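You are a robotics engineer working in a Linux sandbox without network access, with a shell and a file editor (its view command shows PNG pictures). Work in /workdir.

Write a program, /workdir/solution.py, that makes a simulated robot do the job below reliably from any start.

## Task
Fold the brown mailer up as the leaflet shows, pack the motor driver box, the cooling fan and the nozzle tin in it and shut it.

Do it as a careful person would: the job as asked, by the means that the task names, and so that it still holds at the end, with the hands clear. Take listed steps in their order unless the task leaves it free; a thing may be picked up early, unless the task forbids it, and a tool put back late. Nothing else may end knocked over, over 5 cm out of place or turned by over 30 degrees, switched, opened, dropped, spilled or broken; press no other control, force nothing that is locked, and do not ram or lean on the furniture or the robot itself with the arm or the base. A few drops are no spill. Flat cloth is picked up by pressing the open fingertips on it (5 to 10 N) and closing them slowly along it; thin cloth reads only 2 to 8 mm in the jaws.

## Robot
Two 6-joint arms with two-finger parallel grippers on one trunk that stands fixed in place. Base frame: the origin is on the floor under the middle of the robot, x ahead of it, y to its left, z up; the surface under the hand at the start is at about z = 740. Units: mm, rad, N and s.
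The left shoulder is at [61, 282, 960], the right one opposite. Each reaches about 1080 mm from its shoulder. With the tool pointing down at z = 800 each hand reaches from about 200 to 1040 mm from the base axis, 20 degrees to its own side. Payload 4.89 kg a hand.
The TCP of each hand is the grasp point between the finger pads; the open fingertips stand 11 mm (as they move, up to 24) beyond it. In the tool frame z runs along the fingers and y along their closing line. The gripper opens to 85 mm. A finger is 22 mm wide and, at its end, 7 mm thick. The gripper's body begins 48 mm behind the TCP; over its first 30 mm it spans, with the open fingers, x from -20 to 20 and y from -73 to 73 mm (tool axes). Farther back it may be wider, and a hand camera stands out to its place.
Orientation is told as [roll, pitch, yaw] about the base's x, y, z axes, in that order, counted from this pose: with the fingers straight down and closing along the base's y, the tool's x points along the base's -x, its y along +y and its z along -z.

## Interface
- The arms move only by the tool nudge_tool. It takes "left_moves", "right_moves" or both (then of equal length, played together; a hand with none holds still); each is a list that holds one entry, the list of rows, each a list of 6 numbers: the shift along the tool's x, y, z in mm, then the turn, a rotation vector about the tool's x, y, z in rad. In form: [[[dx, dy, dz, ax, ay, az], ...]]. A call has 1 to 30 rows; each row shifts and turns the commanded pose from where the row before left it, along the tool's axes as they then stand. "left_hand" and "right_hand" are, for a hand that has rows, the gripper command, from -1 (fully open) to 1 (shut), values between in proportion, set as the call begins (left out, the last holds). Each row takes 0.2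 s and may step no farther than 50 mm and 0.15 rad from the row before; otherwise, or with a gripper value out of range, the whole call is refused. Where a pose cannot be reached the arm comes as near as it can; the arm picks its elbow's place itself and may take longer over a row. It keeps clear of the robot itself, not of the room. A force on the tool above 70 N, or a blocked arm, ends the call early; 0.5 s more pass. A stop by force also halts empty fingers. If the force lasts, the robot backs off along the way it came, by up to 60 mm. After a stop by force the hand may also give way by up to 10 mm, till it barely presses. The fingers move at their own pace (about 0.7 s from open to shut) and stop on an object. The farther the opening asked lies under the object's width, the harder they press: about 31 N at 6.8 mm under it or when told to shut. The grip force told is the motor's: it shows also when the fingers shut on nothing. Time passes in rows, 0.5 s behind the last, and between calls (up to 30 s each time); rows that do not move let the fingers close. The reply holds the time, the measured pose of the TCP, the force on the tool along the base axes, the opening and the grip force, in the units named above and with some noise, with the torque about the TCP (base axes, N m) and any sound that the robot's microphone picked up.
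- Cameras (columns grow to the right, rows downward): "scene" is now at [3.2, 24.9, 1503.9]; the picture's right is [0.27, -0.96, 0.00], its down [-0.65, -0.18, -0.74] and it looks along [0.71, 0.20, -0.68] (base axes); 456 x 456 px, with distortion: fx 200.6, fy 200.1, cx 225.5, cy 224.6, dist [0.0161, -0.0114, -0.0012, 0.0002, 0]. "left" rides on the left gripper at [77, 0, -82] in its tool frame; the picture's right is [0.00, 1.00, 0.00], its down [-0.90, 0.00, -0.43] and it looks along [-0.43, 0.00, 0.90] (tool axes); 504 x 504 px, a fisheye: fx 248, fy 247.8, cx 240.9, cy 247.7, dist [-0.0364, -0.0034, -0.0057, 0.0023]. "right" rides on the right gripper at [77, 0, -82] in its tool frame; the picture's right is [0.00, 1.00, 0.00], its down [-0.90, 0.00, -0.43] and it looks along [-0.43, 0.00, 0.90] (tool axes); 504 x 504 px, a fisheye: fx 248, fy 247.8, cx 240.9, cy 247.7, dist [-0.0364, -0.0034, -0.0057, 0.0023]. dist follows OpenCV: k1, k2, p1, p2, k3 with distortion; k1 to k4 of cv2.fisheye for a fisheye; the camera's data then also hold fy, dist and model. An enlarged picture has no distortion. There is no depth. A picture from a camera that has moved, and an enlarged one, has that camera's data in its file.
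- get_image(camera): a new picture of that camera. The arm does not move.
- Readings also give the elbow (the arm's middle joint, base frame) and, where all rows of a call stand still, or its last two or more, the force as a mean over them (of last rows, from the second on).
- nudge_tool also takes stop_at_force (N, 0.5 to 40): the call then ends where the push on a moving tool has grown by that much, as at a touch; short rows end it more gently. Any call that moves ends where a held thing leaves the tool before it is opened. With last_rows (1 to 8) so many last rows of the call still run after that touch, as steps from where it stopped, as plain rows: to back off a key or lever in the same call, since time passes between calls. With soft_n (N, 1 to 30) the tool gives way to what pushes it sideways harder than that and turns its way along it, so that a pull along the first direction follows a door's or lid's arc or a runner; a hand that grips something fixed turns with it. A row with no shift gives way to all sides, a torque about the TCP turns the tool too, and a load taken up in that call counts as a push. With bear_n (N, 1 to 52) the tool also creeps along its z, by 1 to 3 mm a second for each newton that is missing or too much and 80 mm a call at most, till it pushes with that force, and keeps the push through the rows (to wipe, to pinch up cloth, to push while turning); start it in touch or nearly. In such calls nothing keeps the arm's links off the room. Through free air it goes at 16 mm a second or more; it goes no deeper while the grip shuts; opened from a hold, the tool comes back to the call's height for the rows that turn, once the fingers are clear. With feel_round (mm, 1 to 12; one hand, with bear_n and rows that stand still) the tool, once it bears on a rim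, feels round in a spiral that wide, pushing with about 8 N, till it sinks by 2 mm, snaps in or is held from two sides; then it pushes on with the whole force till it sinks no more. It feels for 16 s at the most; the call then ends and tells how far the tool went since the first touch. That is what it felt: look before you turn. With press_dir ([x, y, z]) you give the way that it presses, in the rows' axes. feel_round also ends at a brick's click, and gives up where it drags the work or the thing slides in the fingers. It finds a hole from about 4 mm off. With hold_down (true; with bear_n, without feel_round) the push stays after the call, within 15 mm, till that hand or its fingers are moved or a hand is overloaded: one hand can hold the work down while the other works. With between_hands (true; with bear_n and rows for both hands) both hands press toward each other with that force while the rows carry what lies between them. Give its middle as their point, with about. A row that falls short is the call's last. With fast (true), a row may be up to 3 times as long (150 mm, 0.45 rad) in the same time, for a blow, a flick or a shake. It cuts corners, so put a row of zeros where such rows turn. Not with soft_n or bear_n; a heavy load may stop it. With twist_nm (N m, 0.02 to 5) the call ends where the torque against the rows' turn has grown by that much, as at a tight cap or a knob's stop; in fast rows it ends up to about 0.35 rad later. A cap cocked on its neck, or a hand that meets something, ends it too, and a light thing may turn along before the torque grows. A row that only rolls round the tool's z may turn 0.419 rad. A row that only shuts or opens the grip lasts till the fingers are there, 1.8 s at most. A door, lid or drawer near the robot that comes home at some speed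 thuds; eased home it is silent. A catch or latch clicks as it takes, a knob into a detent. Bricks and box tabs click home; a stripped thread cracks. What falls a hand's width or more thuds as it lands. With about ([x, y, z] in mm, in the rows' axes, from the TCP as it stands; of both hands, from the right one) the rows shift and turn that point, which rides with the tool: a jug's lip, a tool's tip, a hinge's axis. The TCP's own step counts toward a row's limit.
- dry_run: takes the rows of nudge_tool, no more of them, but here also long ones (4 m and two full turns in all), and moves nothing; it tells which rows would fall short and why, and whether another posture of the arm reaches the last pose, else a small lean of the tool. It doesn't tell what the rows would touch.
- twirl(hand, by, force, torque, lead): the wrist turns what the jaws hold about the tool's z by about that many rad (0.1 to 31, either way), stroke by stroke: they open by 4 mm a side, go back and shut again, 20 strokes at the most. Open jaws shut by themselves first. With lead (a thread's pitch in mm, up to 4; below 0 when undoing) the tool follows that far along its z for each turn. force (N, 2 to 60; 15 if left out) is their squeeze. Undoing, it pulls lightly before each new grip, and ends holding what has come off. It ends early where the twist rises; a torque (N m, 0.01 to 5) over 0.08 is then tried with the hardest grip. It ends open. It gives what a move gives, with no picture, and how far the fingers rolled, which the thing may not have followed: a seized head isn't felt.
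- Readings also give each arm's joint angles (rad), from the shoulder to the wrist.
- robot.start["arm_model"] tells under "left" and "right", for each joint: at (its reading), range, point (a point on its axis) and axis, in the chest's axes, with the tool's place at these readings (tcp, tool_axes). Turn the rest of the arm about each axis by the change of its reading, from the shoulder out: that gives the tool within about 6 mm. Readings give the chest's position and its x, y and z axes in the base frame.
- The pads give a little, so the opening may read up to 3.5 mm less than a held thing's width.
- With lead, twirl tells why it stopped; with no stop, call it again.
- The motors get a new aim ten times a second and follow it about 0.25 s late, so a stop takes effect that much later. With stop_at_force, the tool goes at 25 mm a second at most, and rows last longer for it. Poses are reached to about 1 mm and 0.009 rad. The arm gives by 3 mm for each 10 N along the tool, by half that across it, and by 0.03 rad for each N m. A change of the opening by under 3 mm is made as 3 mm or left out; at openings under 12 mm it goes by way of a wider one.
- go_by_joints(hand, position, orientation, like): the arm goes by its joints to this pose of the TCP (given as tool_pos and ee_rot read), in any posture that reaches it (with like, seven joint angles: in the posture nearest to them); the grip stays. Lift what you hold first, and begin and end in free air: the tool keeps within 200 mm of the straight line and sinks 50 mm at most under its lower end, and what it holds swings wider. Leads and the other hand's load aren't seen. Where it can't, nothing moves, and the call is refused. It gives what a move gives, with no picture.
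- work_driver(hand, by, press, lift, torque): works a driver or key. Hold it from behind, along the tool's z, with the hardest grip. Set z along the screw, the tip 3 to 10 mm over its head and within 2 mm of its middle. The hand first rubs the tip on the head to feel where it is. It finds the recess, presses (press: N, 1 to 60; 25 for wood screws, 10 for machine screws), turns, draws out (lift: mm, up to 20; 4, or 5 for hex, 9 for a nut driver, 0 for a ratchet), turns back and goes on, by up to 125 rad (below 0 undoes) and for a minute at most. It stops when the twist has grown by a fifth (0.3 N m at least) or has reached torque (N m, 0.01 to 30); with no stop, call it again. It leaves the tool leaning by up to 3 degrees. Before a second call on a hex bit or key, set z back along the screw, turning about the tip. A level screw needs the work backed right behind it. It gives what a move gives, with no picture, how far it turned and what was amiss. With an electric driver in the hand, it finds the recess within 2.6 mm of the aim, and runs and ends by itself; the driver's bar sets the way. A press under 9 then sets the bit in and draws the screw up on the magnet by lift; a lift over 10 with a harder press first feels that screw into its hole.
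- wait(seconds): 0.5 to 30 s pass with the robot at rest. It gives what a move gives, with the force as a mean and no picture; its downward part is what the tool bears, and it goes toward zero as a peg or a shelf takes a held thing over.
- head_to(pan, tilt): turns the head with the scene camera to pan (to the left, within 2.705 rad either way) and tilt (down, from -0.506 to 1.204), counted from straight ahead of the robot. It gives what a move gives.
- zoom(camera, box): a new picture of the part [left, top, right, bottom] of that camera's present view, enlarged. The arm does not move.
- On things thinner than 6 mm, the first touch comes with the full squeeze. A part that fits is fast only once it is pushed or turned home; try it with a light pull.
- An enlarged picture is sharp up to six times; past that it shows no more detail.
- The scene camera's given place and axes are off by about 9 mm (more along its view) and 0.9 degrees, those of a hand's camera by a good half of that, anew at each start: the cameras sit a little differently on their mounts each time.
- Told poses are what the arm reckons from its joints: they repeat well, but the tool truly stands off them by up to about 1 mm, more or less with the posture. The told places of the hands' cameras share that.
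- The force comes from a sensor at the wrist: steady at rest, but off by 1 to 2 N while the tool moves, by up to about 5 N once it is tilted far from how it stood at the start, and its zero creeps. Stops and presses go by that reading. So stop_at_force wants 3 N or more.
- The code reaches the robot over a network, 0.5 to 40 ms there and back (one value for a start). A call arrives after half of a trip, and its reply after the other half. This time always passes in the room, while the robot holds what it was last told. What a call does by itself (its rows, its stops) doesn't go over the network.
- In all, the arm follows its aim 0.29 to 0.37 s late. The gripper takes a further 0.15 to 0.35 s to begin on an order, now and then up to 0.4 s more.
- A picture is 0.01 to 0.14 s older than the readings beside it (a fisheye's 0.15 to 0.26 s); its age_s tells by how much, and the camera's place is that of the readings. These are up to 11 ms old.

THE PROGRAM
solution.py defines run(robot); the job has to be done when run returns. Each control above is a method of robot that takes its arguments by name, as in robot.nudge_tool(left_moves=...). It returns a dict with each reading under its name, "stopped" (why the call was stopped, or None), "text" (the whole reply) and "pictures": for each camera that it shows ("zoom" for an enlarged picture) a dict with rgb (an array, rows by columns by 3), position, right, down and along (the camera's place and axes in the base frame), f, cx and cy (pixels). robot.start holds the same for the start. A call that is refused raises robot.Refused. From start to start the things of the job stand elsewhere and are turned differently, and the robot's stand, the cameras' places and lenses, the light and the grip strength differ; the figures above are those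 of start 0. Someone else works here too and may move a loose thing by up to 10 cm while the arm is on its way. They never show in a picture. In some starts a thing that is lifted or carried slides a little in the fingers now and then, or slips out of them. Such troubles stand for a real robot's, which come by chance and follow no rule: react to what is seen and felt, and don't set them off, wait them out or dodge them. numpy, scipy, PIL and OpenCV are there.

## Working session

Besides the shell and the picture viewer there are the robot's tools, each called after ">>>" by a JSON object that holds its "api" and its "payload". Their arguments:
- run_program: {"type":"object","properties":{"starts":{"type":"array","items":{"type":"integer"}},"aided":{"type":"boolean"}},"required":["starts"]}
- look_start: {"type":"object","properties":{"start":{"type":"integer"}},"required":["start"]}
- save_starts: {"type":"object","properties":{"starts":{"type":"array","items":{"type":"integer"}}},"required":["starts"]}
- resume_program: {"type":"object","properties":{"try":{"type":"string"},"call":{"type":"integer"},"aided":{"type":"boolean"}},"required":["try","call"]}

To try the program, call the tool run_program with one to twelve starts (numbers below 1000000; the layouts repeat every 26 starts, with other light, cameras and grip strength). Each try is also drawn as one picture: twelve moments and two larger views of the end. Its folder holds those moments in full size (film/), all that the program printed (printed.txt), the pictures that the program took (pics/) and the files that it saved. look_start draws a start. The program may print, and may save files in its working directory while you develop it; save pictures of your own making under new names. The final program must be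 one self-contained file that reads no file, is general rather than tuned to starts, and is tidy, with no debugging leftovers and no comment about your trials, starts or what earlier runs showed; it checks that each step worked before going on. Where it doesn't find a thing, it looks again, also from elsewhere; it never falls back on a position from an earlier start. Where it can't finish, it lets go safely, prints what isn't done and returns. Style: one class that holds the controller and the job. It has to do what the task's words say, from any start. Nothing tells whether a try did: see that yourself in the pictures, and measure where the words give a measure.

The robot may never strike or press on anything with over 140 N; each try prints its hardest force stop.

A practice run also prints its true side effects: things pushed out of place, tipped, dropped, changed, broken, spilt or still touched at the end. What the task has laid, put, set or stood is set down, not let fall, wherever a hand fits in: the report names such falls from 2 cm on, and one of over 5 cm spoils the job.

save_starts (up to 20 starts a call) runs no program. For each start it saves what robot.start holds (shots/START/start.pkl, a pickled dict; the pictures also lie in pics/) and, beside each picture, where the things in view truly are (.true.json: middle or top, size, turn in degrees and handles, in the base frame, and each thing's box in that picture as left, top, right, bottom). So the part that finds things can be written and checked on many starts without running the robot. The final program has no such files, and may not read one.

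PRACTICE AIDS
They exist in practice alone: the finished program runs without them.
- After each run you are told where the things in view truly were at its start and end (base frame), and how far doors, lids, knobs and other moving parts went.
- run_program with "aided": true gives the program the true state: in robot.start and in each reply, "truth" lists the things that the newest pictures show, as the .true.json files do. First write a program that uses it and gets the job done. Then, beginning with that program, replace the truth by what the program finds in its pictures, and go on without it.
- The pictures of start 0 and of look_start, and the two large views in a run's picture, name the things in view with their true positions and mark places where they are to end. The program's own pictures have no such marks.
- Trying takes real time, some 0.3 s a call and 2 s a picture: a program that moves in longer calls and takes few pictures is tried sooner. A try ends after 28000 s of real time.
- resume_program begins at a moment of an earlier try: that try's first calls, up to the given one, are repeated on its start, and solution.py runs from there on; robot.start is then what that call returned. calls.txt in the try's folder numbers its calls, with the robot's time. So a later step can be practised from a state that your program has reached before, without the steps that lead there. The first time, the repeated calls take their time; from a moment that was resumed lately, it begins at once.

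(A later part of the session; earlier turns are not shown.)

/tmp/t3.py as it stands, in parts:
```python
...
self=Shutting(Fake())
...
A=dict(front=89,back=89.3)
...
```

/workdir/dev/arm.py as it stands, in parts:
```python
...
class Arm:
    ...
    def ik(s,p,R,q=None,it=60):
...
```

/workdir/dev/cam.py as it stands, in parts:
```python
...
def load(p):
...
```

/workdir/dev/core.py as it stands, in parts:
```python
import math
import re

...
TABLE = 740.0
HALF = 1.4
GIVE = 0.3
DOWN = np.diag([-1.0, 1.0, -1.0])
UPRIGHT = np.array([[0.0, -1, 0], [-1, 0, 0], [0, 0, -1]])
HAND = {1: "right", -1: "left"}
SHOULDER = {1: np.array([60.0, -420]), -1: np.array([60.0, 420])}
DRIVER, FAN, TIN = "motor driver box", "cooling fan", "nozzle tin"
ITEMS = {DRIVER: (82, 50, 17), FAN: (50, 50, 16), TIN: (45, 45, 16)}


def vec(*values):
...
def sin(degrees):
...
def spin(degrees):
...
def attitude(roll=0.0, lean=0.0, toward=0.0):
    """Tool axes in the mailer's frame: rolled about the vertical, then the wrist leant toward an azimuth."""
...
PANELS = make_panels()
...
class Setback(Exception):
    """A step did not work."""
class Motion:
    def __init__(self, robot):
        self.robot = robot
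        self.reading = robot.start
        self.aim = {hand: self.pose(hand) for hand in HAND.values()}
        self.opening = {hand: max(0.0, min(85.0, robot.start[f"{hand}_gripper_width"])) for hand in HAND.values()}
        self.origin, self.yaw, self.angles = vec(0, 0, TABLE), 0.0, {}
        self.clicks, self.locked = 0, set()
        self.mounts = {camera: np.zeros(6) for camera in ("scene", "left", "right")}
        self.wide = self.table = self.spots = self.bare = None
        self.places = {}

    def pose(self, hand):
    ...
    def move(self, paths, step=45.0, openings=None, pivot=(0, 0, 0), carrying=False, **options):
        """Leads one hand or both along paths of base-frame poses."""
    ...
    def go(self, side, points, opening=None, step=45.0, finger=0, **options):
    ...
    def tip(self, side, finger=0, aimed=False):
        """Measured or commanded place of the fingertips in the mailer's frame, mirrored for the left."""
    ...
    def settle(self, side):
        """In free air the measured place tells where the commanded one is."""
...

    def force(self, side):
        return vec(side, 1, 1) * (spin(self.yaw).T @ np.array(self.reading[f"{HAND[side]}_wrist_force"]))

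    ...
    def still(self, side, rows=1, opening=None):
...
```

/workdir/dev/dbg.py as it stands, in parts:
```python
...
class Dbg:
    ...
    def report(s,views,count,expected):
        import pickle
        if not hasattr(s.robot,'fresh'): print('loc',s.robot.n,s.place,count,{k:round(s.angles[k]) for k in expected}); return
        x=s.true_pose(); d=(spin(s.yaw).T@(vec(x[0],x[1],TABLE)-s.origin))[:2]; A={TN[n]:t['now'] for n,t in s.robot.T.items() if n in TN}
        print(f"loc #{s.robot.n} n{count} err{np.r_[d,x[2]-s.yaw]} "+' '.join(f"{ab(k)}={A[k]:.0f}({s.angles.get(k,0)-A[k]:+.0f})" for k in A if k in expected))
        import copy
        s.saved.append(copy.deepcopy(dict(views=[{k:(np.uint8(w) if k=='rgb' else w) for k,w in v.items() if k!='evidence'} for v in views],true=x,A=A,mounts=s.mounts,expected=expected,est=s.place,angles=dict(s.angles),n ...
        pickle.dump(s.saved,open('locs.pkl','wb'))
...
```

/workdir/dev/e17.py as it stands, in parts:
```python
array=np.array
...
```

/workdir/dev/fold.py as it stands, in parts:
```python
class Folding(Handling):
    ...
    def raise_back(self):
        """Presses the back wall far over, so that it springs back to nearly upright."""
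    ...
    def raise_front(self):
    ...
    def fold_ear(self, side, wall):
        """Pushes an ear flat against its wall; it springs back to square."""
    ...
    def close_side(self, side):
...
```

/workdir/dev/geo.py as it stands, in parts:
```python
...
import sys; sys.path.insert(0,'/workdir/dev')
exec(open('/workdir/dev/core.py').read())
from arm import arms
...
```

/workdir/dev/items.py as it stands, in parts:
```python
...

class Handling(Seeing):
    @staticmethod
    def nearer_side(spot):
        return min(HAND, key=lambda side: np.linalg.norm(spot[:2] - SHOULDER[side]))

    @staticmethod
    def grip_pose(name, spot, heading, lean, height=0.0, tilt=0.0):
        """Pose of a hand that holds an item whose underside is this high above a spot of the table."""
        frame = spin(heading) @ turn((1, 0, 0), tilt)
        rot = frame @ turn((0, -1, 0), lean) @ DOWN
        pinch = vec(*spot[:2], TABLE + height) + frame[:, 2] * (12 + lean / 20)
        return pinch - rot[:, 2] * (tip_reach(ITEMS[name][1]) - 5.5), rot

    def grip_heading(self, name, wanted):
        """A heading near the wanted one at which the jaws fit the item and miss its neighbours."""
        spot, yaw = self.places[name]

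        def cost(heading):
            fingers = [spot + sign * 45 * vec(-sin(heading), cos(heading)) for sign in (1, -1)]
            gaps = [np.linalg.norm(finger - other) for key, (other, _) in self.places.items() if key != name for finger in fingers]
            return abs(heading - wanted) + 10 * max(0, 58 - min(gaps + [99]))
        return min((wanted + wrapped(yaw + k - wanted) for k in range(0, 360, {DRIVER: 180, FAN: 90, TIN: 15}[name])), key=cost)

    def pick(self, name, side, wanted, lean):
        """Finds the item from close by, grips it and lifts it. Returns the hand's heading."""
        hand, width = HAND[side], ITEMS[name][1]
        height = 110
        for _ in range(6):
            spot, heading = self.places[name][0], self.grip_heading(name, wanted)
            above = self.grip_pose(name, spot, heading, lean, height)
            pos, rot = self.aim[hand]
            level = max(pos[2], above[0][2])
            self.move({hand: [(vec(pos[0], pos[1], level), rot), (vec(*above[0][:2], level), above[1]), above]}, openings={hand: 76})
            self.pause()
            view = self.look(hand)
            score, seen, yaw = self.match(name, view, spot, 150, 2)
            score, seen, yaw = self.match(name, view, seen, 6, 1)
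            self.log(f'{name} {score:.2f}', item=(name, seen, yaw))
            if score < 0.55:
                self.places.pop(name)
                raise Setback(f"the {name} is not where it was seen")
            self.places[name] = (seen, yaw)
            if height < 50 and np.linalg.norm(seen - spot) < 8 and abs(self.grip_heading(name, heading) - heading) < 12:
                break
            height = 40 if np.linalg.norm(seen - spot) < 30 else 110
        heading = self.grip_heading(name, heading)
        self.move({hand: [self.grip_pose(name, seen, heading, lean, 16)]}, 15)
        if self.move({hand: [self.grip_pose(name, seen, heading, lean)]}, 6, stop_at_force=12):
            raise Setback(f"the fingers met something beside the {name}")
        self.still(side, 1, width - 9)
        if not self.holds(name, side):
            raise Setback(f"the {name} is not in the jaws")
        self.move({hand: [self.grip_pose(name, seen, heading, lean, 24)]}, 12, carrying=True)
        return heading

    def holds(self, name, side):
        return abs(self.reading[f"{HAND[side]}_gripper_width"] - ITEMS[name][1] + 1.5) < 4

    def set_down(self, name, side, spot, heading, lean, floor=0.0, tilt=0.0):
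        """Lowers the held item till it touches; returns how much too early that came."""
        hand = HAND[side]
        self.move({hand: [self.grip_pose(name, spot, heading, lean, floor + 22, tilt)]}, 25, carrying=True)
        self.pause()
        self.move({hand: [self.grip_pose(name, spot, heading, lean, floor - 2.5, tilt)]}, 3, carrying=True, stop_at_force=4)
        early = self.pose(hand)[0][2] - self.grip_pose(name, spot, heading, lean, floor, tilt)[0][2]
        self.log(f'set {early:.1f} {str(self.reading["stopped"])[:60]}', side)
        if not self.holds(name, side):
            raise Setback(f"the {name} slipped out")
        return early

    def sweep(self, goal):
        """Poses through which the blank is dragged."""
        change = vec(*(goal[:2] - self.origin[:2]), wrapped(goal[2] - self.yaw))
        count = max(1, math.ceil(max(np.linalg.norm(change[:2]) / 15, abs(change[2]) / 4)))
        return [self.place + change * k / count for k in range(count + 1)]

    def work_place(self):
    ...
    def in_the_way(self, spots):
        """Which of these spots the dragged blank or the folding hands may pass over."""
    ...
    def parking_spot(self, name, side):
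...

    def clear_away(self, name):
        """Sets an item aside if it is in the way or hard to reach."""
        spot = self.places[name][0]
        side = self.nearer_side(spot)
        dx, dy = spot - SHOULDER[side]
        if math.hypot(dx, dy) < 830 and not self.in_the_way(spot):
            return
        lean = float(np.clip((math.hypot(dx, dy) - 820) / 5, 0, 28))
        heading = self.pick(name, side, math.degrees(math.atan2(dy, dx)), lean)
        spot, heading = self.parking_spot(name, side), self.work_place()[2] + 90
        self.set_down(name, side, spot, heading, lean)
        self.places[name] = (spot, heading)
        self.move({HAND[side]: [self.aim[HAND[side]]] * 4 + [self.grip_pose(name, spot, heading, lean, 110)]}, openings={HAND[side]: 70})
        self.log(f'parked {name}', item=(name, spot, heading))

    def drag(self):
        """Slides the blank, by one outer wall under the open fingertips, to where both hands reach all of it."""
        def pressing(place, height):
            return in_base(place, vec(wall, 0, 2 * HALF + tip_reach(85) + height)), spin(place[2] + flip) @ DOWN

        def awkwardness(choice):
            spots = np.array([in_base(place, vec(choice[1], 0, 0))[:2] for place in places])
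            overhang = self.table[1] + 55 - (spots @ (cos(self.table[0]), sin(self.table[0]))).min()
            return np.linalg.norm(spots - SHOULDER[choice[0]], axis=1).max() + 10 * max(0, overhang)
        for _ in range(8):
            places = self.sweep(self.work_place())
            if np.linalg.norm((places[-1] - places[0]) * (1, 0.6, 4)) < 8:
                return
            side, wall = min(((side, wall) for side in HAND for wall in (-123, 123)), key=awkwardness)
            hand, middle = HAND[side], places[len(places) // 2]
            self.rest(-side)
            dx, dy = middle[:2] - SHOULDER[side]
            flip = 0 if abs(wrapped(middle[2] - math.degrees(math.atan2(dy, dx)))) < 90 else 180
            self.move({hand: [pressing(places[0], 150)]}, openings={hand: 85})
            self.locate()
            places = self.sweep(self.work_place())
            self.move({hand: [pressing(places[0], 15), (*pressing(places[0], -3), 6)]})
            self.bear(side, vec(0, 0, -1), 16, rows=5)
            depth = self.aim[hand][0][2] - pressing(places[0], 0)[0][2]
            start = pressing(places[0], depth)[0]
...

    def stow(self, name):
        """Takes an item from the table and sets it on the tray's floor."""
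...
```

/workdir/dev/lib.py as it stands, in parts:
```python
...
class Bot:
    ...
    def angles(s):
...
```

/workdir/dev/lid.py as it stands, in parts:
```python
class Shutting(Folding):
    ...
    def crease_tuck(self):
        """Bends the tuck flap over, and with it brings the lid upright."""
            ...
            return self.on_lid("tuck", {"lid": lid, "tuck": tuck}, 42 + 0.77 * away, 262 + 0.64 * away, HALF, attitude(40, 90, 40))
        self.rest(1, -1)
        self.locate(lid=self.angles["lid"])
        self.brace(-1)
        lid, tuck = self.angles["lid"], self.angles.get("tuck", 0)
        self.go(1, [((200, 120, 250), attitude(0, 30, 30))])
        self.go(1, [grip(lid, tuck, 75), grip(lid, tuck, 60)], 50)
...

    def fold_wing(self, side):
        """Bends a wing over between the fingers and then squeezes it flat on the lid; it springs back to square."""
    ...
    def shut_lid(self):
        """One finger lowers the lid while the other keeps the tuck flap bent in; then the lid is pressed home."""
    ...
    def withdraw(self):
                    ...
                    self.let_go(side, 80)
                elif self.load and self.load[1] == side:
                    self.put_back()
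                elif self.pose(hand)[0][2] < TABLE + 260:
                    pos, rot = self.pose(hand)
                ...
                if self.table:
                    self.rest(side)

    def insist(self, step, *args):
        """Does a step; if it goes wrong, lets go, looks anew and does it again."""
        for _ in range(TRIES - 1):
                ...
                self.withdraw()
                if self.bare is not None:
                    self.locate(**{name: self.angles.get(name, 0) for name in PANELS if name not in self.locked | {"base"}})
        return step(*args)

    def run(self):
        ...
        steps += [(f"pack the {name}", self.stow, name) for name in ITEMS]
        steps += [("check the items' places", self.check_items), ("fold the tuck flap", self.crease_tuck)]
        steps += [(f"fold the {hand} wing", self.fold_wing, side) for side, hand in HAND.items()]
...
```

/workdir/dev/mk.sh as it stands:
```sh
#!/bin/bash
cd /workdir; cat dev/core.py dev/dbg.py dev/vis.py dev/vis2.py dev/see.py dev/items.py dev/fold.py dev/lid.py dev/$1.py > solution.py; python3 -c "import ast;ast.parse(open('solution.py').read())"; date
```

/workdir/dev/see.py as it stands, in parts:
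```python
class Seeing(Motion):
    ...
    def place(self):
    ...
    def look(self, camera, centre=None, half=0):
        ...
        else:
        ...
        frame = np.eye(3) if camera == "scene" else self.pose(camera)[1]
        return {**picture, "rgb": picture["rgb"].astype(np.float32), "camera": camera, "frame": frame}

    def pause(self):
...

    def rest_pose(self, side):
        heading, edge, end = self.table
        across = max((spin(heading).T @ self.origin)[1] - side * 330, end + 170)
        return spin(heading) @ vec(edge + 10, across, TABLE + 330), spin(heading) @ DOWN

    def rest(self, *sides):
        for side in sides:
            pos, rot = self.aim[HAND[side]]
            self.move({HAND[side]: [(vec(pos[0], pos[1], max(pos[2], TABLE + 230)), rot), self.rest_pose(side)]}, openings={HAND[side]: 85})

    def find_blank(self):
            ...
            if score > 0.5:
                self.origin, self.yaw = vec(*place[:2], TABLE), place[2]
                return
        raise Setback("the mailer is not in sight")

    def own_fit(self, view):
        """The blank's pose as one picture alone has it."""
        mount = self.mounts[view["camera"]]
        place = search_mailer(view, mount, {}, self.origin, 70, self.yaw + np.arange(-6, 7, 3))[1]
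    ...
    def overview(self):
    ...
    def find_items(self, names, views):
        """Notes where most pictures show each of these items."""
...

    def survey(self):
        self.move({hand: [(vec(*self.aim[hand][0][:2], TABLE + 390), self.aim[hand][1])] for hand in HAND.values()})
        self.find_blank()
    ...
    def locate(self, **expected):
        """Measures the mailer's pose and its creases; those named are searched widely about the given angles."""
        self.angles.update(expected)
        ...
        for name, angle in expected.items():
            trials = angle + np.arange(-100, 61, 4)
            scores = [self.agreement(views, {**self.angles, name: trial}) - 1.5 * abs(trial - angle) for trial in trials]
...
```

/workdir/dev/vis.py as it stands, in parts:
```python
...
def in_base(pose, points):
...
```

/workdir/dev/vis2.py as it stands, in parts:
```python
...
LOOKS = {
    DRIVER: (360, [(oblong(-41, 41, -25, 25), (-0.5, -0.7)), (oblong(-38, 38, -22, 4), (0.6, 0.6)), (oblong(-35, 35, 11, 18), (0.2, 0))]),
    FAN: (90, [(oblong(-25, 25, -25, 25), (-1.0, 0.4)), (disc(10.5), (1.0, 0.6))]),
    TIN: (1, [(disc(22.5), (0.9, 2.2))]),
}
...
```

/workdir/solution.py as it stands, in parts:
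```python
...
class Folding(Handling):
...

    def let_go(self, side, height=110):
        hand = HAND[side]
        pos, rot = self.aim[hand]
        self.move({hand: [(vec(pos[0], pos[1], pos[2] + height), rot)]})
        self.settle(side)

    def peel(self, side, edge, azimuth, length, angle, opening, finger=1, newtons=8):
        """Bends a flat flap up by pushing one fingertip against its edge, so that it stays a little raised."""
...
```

```bash
cd /workdir && python3 - <<'E'
s=open('dev/core.py').read()
s=s.replace("import math\n","import contextlib\nimport math\n")
s=s.replace("GIVE = 0.3\n","GIVE = 0.3\nTRIES = 4\nRIDGE = (82.5, 18, 73)\nUP = np.array([0.0, 0, 1])\n")
s=s.replace('''TIN: (45, 45, 16)}
''','''TIN: (45, 45, 16)}
SLOTS = {DRIVER: (-40, 3.5), FAN: (22, 27), TIN: (19, -24.5)}
''')
s=s.replace("        self.places = {}\n","        self.bias = np.zeros(3)\n        self.places, self.packed = {}, []\n        self.holding, self.load = {}, None\n")
s=s.replace('''    def force(self, side):''','''    def width(self, side):
        return self.reading[f"{HAND[side]}_gripper_width"]

    def force(self, side):''')
s+='''
    def let_go(self, side, height=110):
        hand = HAND[side]
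        self.holding.pop(side, None)
        self.move({hand: [(self.aim[hand][0] + height * UP, self.aim[hand][1])]})
        self.settle(side)
'''
open('dev/core.py','w').write(s)

s=open('dev/see.py').read()
s=s.replace('''        return {**picture, "rgb": picture["rgb"].astype(np.float32), "camera": camera, "frame": frame}
''','''        position = np.array(picture["position"]) + self.bias
        return {**picture, "rgb": picture["rgb"].astype(np.float32), "position": position, "camera": camera, "frame": frame}

    def correct_sight(self, side, miss):
        """Shifts what the cameras show toward where a hand has felt a side wall."""
        shift = spin(self.yaw) @ vec(side * 0.6 * np.clip(miss, -3, 3), 0, 0)
        self.bias, self.origin = self.bias + shift, self.origin + shift
        self.log(f'miss {miss:.1f}')
''')
s=s.replace('''    def rest_pose(self, side):
        heading, edge, end = self.table
        across = max((spin(heading).T @ self.origin)[1] - side * 330, end + 170)
        return spin(heading) @ vec(edge + 10, across, TABLE + 330), spin(heading) @ DOWN

    def rest(self, *sides):
        for side in sides:
            pos, rot = self.aim[HAND[side]]
            self.move({HAND[side]: [(vec(pos[0], pos[1], max(pos[2], TABLE + 230)), rot), self.rest_pose(side)]}, openings={HAND[side]: 85})
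''','''    def rest(self, *sides, ahead=10, aside=330):
        """Lifts these hands to where their cameras overlook the table on either side of the mailer."""
        heading, edge, end = self.table
        for side in sides:
            if side in self.holding:
                self.let_go(side, 60)
            pos, rot = self.aim[HAND[side]]
            across = max((spin(heading).T @ self.origin)[1] - side * aside, end + 170)
            spot = spin(heading) @ vec(edge + ahead, across, TABLE + 330)
            spot[:2] = SHOULDER[side] + (spot[:2] - SHOULDER[side]) * min(1, 850 / np.linalg.norm(spot[:2] - SHOULDER[side]))
            lifted = (vec(*pos[:2], max(pos[2], TABLE + 230)), rot)
            self.move({HAND[side]: [lifted, (spot, spin(heading) @ DOWN)]}, openings={HAND[side]: 85})
''')
s=s.replace('''    def survey(self):
''','''    def whereabouts(self, name):
        """Where an item lies; if that is not known, the hands look for it from several places."""
        for ahead, aside in ((10, 330), (60, 150), (160, 300), (60, 480)):
            if name not in self.places:
                self.rest(1, -1, ahead=ahead, aside=aside)
                self.find_items([name], self.overview())
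        if name not in self.places:
            raise Setback(f"the {name} is not in sight")
        return self.places[name][0]

    def survey(self):
''')
s=s.replace("trials = angle + np.arange(-100, 61, 4)","trials = np.arange(-60, 99, 3)")
s=s.replace('''        self.origin, self.yaw = vec(*place[:2], TABLE), place[2]
        self.angles.update({name: angles[name] for name in expected})
        self.report(views, count, expected)
''','''        self.origin, self.yaw = vec(*place[:2], TABLE), place[2]
        self.angles.update({name: angles[name] for name in expected})
        self.report(views, count, expected)
        if count < 50:
            raise Setback("the mailer's outline is not clear")
        return np.linalg.norm((place - believed) * (1, 1, 2))
''')
s=s.replace('''"""Measures the mailer's pose and its creases; those named are searched widely about the given angles."""''','''"""Measures the mailer's pose and the named creases, whose likely angles are given; returns how far it has moved."""''')
open('dev/see.py','w').write(s)

s=open('dev/items.py').read()
s=s.replace('''class Handling(Seeing):
''','''class Handling(Seeing):
    def hold(self, side, point, att, opening, newtons, via=()):
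        """Presses the mailer on the table, without a sideways push that would make it creep."""
        if self.holding.get(side) == point:
            return
        if side in self.holding:
            self.let_go(side)
        u, v, z = point
        hover = ((u, v, max(90, z + 30)), att)
        self.go(side, [*via, hover], opening)
        if self.locate() > 25:
            raise Setback("the mailer was moved")
        self.go(side, [hover, ((u, v, z + 14), att, 30), ((u, v, z + 6), att, 8)])
        unloaded = self.force(side)
        self.holding[side] = point
        self.go(side, [(point, att, 6)])
        self.bear(side, -UP, newtons, rows=5, hold_down=True)
        ease = 0.25 * (self.force(side) - unloaded) * (1, 1, 0)
        self.bear(side, -UP, newtons, [(self.tip(side, aimed=True) + ease, att)] * 3, hold_down=True)
        self.log('held', side)
        if abs(self.tip(side)[2] - z) > 6 or self.locate() > 12:
            raise Setback("the holding hand is not on its place")

    def brace(self, side):
        """Holds the tray by the top of a side wall, clear of the lid's way."""
        self.hold(side, (83.5, -10, 77), attitude(0, 70, 0), 0, 32, [((150, -15, 135), attitude(0, 60, 0))])

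''')
s=s.replace('''        height = 110
        for _ in range(6):''','''        height = 110
        self.rest(-side)
        for _ in range(6):''')
s=s.replace('''                self.places.pop(name)
                raise Setback(f"the {name} is not where''','''                raise Setback(f"the {name} is not where''')
s=s.replace('''        self.move({hand: [self.grip_pose(name, seen, heading, lean, 24)]}, 12, carrying=True)
        return heading

    def holds(self, name, side):
        return abs(self.reading[f"{HAND[side]}_gripper_width"] - ITEMS[name][1] + 1.5) < 4
''','''        self.load = (name, side, seen, heading, lean)
        self.move({hand: [self.grip_pose(name, seen, heading, lean, 24)]}, 12, carrying=True)

    def holds(self, name, side):
        return abs(self.width(side) - ITEMS[name][1] + 1.5) < 4
''')
s=s.replace("Finds the item from close by, grips it and lifts it. Returns the hand's heading.","Finds the item from close by, grips it and lifts it a little.")
a=s.index("    def set_down("); b=s.index("    def sweep(")
s=s[:a]+'''    def set_down(self, spot, heading, floor=0.0, tilt=0.0, room=20):
        """Lowers the carried item till it touches, and opens the jaws."""
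        name, side, _, _, lean = self.load
        hand = HAND[side]
        self.pause()
        self.move({hand: [self.grip_pose(name, spot, heading, lean, floor - 2.5, tilt)]}, 3, carrying=True, stop_at_force=4)
        early = self.pose(hand)[0][2] - self.grip_pose(name, spot, heading, lean, floor, tilt)[0][2]
        self.log(f'set {early:.1f}', side)
        if not self.holds(name, side):
            raise Setback(f"the {name} slipped out")
        if early > 22:
            raise Setback(f"the {name} came down on something")
        self.still(side, 4, ITEMS[name][1] + room)
        self.load, self.places[name] = None, (spot[:2], heading)
        self.move({hand: [self.grip_pose(name, spot, heading, lean, floor + 24, tilt)]}, 10)

    def put_back(self):
        """Sets the carried item down where it was taken."""
        name, side, spot, heading, lean = self.load
        pos, rot = self.pose(HAND[side])
        above = self.grip_pose(name, spot, heading, lean, 90)
        if self.holds(name, side):
            way = [(vec(*pos[:2], max(pos[2], above[0][2])), rot), above, self.grip_pose(name, spot, heading, lean, 24)]
            self.move({HAND[side]: way}, 25, carrying=True)
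            self.set_down(spot, heading)

'''+s[b:]
a=s.index("    def clear_away("); b=s.index("    def drag(")
s=s[:a]+'''    def clear_away(self, name):
        """Sets an item aside if it is in the way or hard to reach."""
        spot = self.whereabouts(name)
        side = self.nearer_side(spot)
        dx, dy = spot - SHOULDER[side]
        if math.hypot(dx, dy) < 830 and not self.in_the_way(spot):
            return
        lean = float(np.clip((math.hypot(dx, dy) - 820) / 5, 0, 28))
        self.pick(name, side, math.degrees(math.atan2(dy, dx)), lean)
        spot, heading = self.parking_spot(name, side), self.work_place()[2] + 90
        self.move({HAND[side]: [self.grip_pose(name, spot, heading, lean, 24)]}, 25, carrying=True)
        self.set_down(spot, heading)
        self.let_go(side, 90)
        self.log(f'parked {name}', item=(name, spot, heading))

'''+s[b:]
s=s.replace('''            if np.linalg.norm((places[-1] - places[0]) * (1, 0.6, 4)) < 8:
                return
''','''            if np.linalg.norm((places[-1] - places[0]) * (1, 0.6, 4)) < 10:
                self.rest(1, -1)
                return
''').replace("vec(0, 0, -1), 16","-UP, 16")
a=s.index("    def stow(")
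s=s[:a]+'''    def in_tray(self, spot):
        return (spot[:2] - self.origin[:2]) @ spin(self.yaw)[:2, :2]

    def lay_in(self, name, side):
        """Carries an item over the wall and sets it on the tray's floor; the first one is then pushed aside."""
        def holding(u, v, height, tilted=0):
            return self.grip_pose(name, in_base(self.place, vec(u, v, 0)), self.yaw + 90, lean, height, tilted)
        hand, (u, v) = HAND[side], SLOTS[name]
        u, lean, tilt = {DRIVER: (-14, 0, 0), FAN: (u, 10, -6), TIN: (u, 0, -4)}[name]
        self.pick(name, side, self.yaw + 90, lean)
        self.locate()
        self.move({hand: [holding(side * 215, 0, 40), holding(side * 170, 0, 86)]}, 30, carrying=True)
        for _ in range(3):
            self.move({hand: [holding(u * 0.5, v * 0.8, 86, tilt)]}, 30, carrying=True)
            if self.locate() < 5:
                break
        if self.move({hand: [holding(u, v, 45, tilt), holding(u, v, 28, tilt)]}, 5, carrying=True, stop_at_force=10):
            raise Setback(f"the {name} met the tray's wall")
        floor = 2 * HALF + ITEMS[name][1] / 2 * sin(-tilt)
        self.set_down(in_base(self.place, vec(u, v, 0)), self.yaw + 90, floor, tilt, 5)
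        self.log(f'opened {name}', side, item=(name, *self.places[name]))
        if name == DRIVER:
            way = [(18, 34, 45)] * 3 + [(31, 30, 8), (31, 8, 8)] + [(SLOTS[name][0] + 38, 8, 5)] * 3 + [(8, 12, 8)]
            self.go(side, [((side * across, v, z), attitude(), pace) for across, z, pace in way], 0)
        self.move({hand: [holding(u * 0.5, v * 0.8, 110)]})

    def shove(self, name, place):
        """Slides an item over the tray's floor to its slot, under the shut fingertips."""
        side = 1 if place[0] > 0 else -1
        start = np.clip(place, (-42, -30), (42, 30))
        end = np.clip(start + SLOTS[name] - place, (-44, -32), (44, 32))
        self.rest(1, -1)
        self.brace(-side)
        self.go(side, [((side * start[0], start[1], z), attitude()) for z in (150, 50)], 0)
        self.bear(side, -UP, 5, rows=14)
        self.bear(side, -UP, 5, [((side * end[0], end[1], self.tip(side, aimed=True)[2]), attitude(), 3)] * 3)
        self.let_go(side, 130)
        self.rest(1, -1)

    def stray(self, view):
        """A packed item that lies off its slot or in the way of the lid's flaps, and its place in the tray."""
        for name in self.packed:
            score, spot, yaw = self.match(name, view, self.origin, 64, 2, 2 * HALF)
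            score, spot, yaw = self.match(name, view, spot, 40, 1, 2 * HALF) if score > 0.5 else (score, spot, yaw)
            self.log(f'in tray {name} {score:.2f} at {self.in_tray(spot)}', item=(name, spot, yaw))
            if score > 0.6:
                self.places[name] = (spot, yaw)
                u, v = (self.in_tray(spot) + (LOOKS[name][1][0][0] @ spin(yaw - self.yaw).T)[:, :2]).T
                if np.abs(u).max() > 70.5 or v.min() < -51.5 or np.linalg.norm(self.in_tray(spot) - SLOTS[name]) > 10:
                    return name, self.in_tray(spot)
        return None

    def stow(self, name):
        """Packs an item and sees that all packed so far lie where they should."""
        spot = self.places[name][0] if name in self.packed else self.whereabouts(name)
        side = self.nearer_side(spot)
        self.rest(*self.holding)
        if (np.abs(self.in_tray(spot)) > (82, 57)).any():
            self.lay_in(name, side)
        self.packed = list(dict.fromkeys(self.packed + [name]))
        for _ in range(3):
            self.go(side, [((10, 20, 175), attitude())], 85)
            self.locate()
            stray = self.stray(self.look(HAND[side]))
            if not stray:
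                break
            self.shove(*stray)
        self.rest(side)
'''
open('dev/items.py','w').write(s)

s=open('dev/lid.py').read()
s=s.replace('''[("check the items' places", self.check_items), ("fold the tuck flap", self.crease_tuck)]''','''[("fold the tuck flap", self.crease_tuck)]''')
s=s.replace('''                if self.bare is not None:
                    self.locate(**{name: self.angles.get(name, 0) for name in PANELS if name not in self.locked | {"base"}})
''','''                if step != self.survey:
                    self.locate(**{name: self.angles.get(name, 0) for name in PANELS if name not in self.locked | {"base"}})
                    self.find_items([name for name in ITEMS if name not in self.packed], self.overview())
''')
s=s.replace('''                elif self.load and self.load[1] == side:
                    self.put_back()
''','''                elif self.load and self.load[1] == side:
                    self.put_back()
''')
s=s.replace('''                    self.rest(side)

    def insist''','''                    self.rest(side)
        self.load = None

    def insist''')
s=s.replace('''        self.rest(1, -1)
        self.locate(lid=self.angles["lid"])
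        self.brace(-1)
        lid, tuck''','''        self.brace(-1)
        self.locate(lid=self.angles["lid"])
        lid, tuck''')
open('dev/lid.py','w').write(s)
s=open('dev/dbg.py').read()
s=s.replace("'clicks','locked')","'clicks','locked','bias','packed','holding','load')")
s+='''    first=last=None
    def pick_steps(s,steps):
        names=[w for w,*_ in steps]; a=next((k for k,n in enumerate(names) if s.first and s.first in n),0); b=next((k+1 for k,n in enumerate(names) if s.last and s.last in n),len(names))
        return steps[a:b]
'''
open('dev/dbg.py','w').write(s)
E
cat > /tmp/t.py <<'E'
import sys
exec(open('/workdir/dev/geo.py').read())
for f in ('vis','vis2','see','items','fold','lid'): exec(open(f'/workdir/dev/{f}.py').read())
class F2(Fake):
    def __init__(s): super().__init__(); s.el={}
    def nudge_tool(s,**a):
        for h in s.A:
            if h+'_moves' not in a: continue
            p,R=s.P[h]; q=s.q[h]
            for r in a[h+'_moves'][0]:
                p=p+R@vec(*r[:3]); R=R@Rotation.from_rotvec(r[3:]).as_matrix()
                q,ok=s.A[h].ik(p,R,q); k=(s.n+1,h[0]); s.el[k]=min(s.el.get(k,999),np.degrees(q[3]) if ok else 0)
        return super().nudge_tool(**a)
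class J(Shutting):
    def log(s,tag,*a,**k): s.tags[s.robot.n]=tag
    def snap(s,**k): pass
    def locate(s,**e): s.angles.update(e); return 0
    def pinch(s,side): s.still(side,1,0); s.log('pinched')
    def width(s,side):
        f=sys._getframe(1).f_code.co_name
        return {'pinch_side':9,'lock_side':9,'fold_wing':8}.get(f,s.opening[HAND[side]])
    def holds(s,*a): return True
    def bear(s,side,way,newtons,*a,**k):
        if newtons==50: s.clicks+=2
        super().bear(side,way,0.01,*a,**k)
        if newtons==12: s.go(side,[((0,-40,70),attitude(90))])
    def look(s,*a): return None
    def match(s,name,view,centre,*a): return 0.9,s.places[name][0] if name not in s.packed else in_base(s.place,vec(*SLOTS[name],0))[:2],s.yaw+90
def make(x,y,yaw,table=(0,570,-600)):
    j=J(F2()); j.tags={}; j.origin=vec(x,y,TABLE); j.yaw=yaw; j.table=table; j.rest(1,-1); return j
def sim(x,y,yaw,table=(0,570,-600),top=6):
    j=make(x,y,yaw,table)
    j.raise_back(); j.raise_front()
    for side in (1,-1): j.fold_ear(side,'front'); j.fold_ear(side,'back'); j.close_side(side)
    j.rest(1,-1); j.crease_tuck(); j.fold_wing(1); j.fold_wing(-1); j.shut_lid()
    nxt=lambda n:next((j.tags[k] for k in sorted(j.tags) if k>=n),'')
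    print((x,y,yaw),[(f'{k[1]}{k[0]}:{nxt(k[0])}',round(v)) for k,v in sorted(j.robot.el.items(),key=lambda t:t[1])[:top]])
    return j
exec(sys.argv[1])
E
python3 /tmp/t.py "
j=sim(700,15,-100); j=sim(690,90,-100)
j=make(700,15,-100); j.angles=dict(back=89,lid=-27); j.places={DRIVER:(vec(660,434),-10),FAN:(vec(846,-275),-10),TIN:(vec(711,-300),0)}
for n in ITEMS: j.stow(n)
j.shove(DRIVER,vec(-50,0)); j.shove(FAN,vec(40,0))
"
```

```text
  !! call 85 left bad0 jump0.33 low123 sinw2 0.70 q [ -0.  70.   0.  41.  83.  46. -36.]
  !! call 131 right bad0 jump0.21 low88 sinw2 0.61 q [  8.  58.   0.  97. 240.  58. -88.]
  !! call 132 right bad0 jump0.04 low94 sinw2 0.85 q [ 13.  55.   0. 113. 253.  63. -87.]
(700, 15, -100) [('l85:back ear', 35), ('l164:tuck 113', 39), ('r14:pinched', 39), ('r26:held', 40), ('r23:pressed', 43), ('l86:back ear', 45)]
  !! call 131 right bad0 jump0.20 low88 sinw2 0.60 q [ 16.  60.   0.  92. 238.  66. -87.]
  !! call 132 right bad0 jump0.03 low94 sinw2 0.92 q [ 22.  56.   0. 107. 249.  72. -86.]
  !! call 177 right bad0 jump0.32 low212 sinw2 0.42 q [  5.   6.   0.  94. 100.  90.   5.]
(690, 90, -100) [('l85:back ear', 39), ('r12:peeled', 40), ('l164:tuck 113', 41), ('r26:held', 41), ('r13:pinched', 43), ('r14:pinched', 43)]
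```

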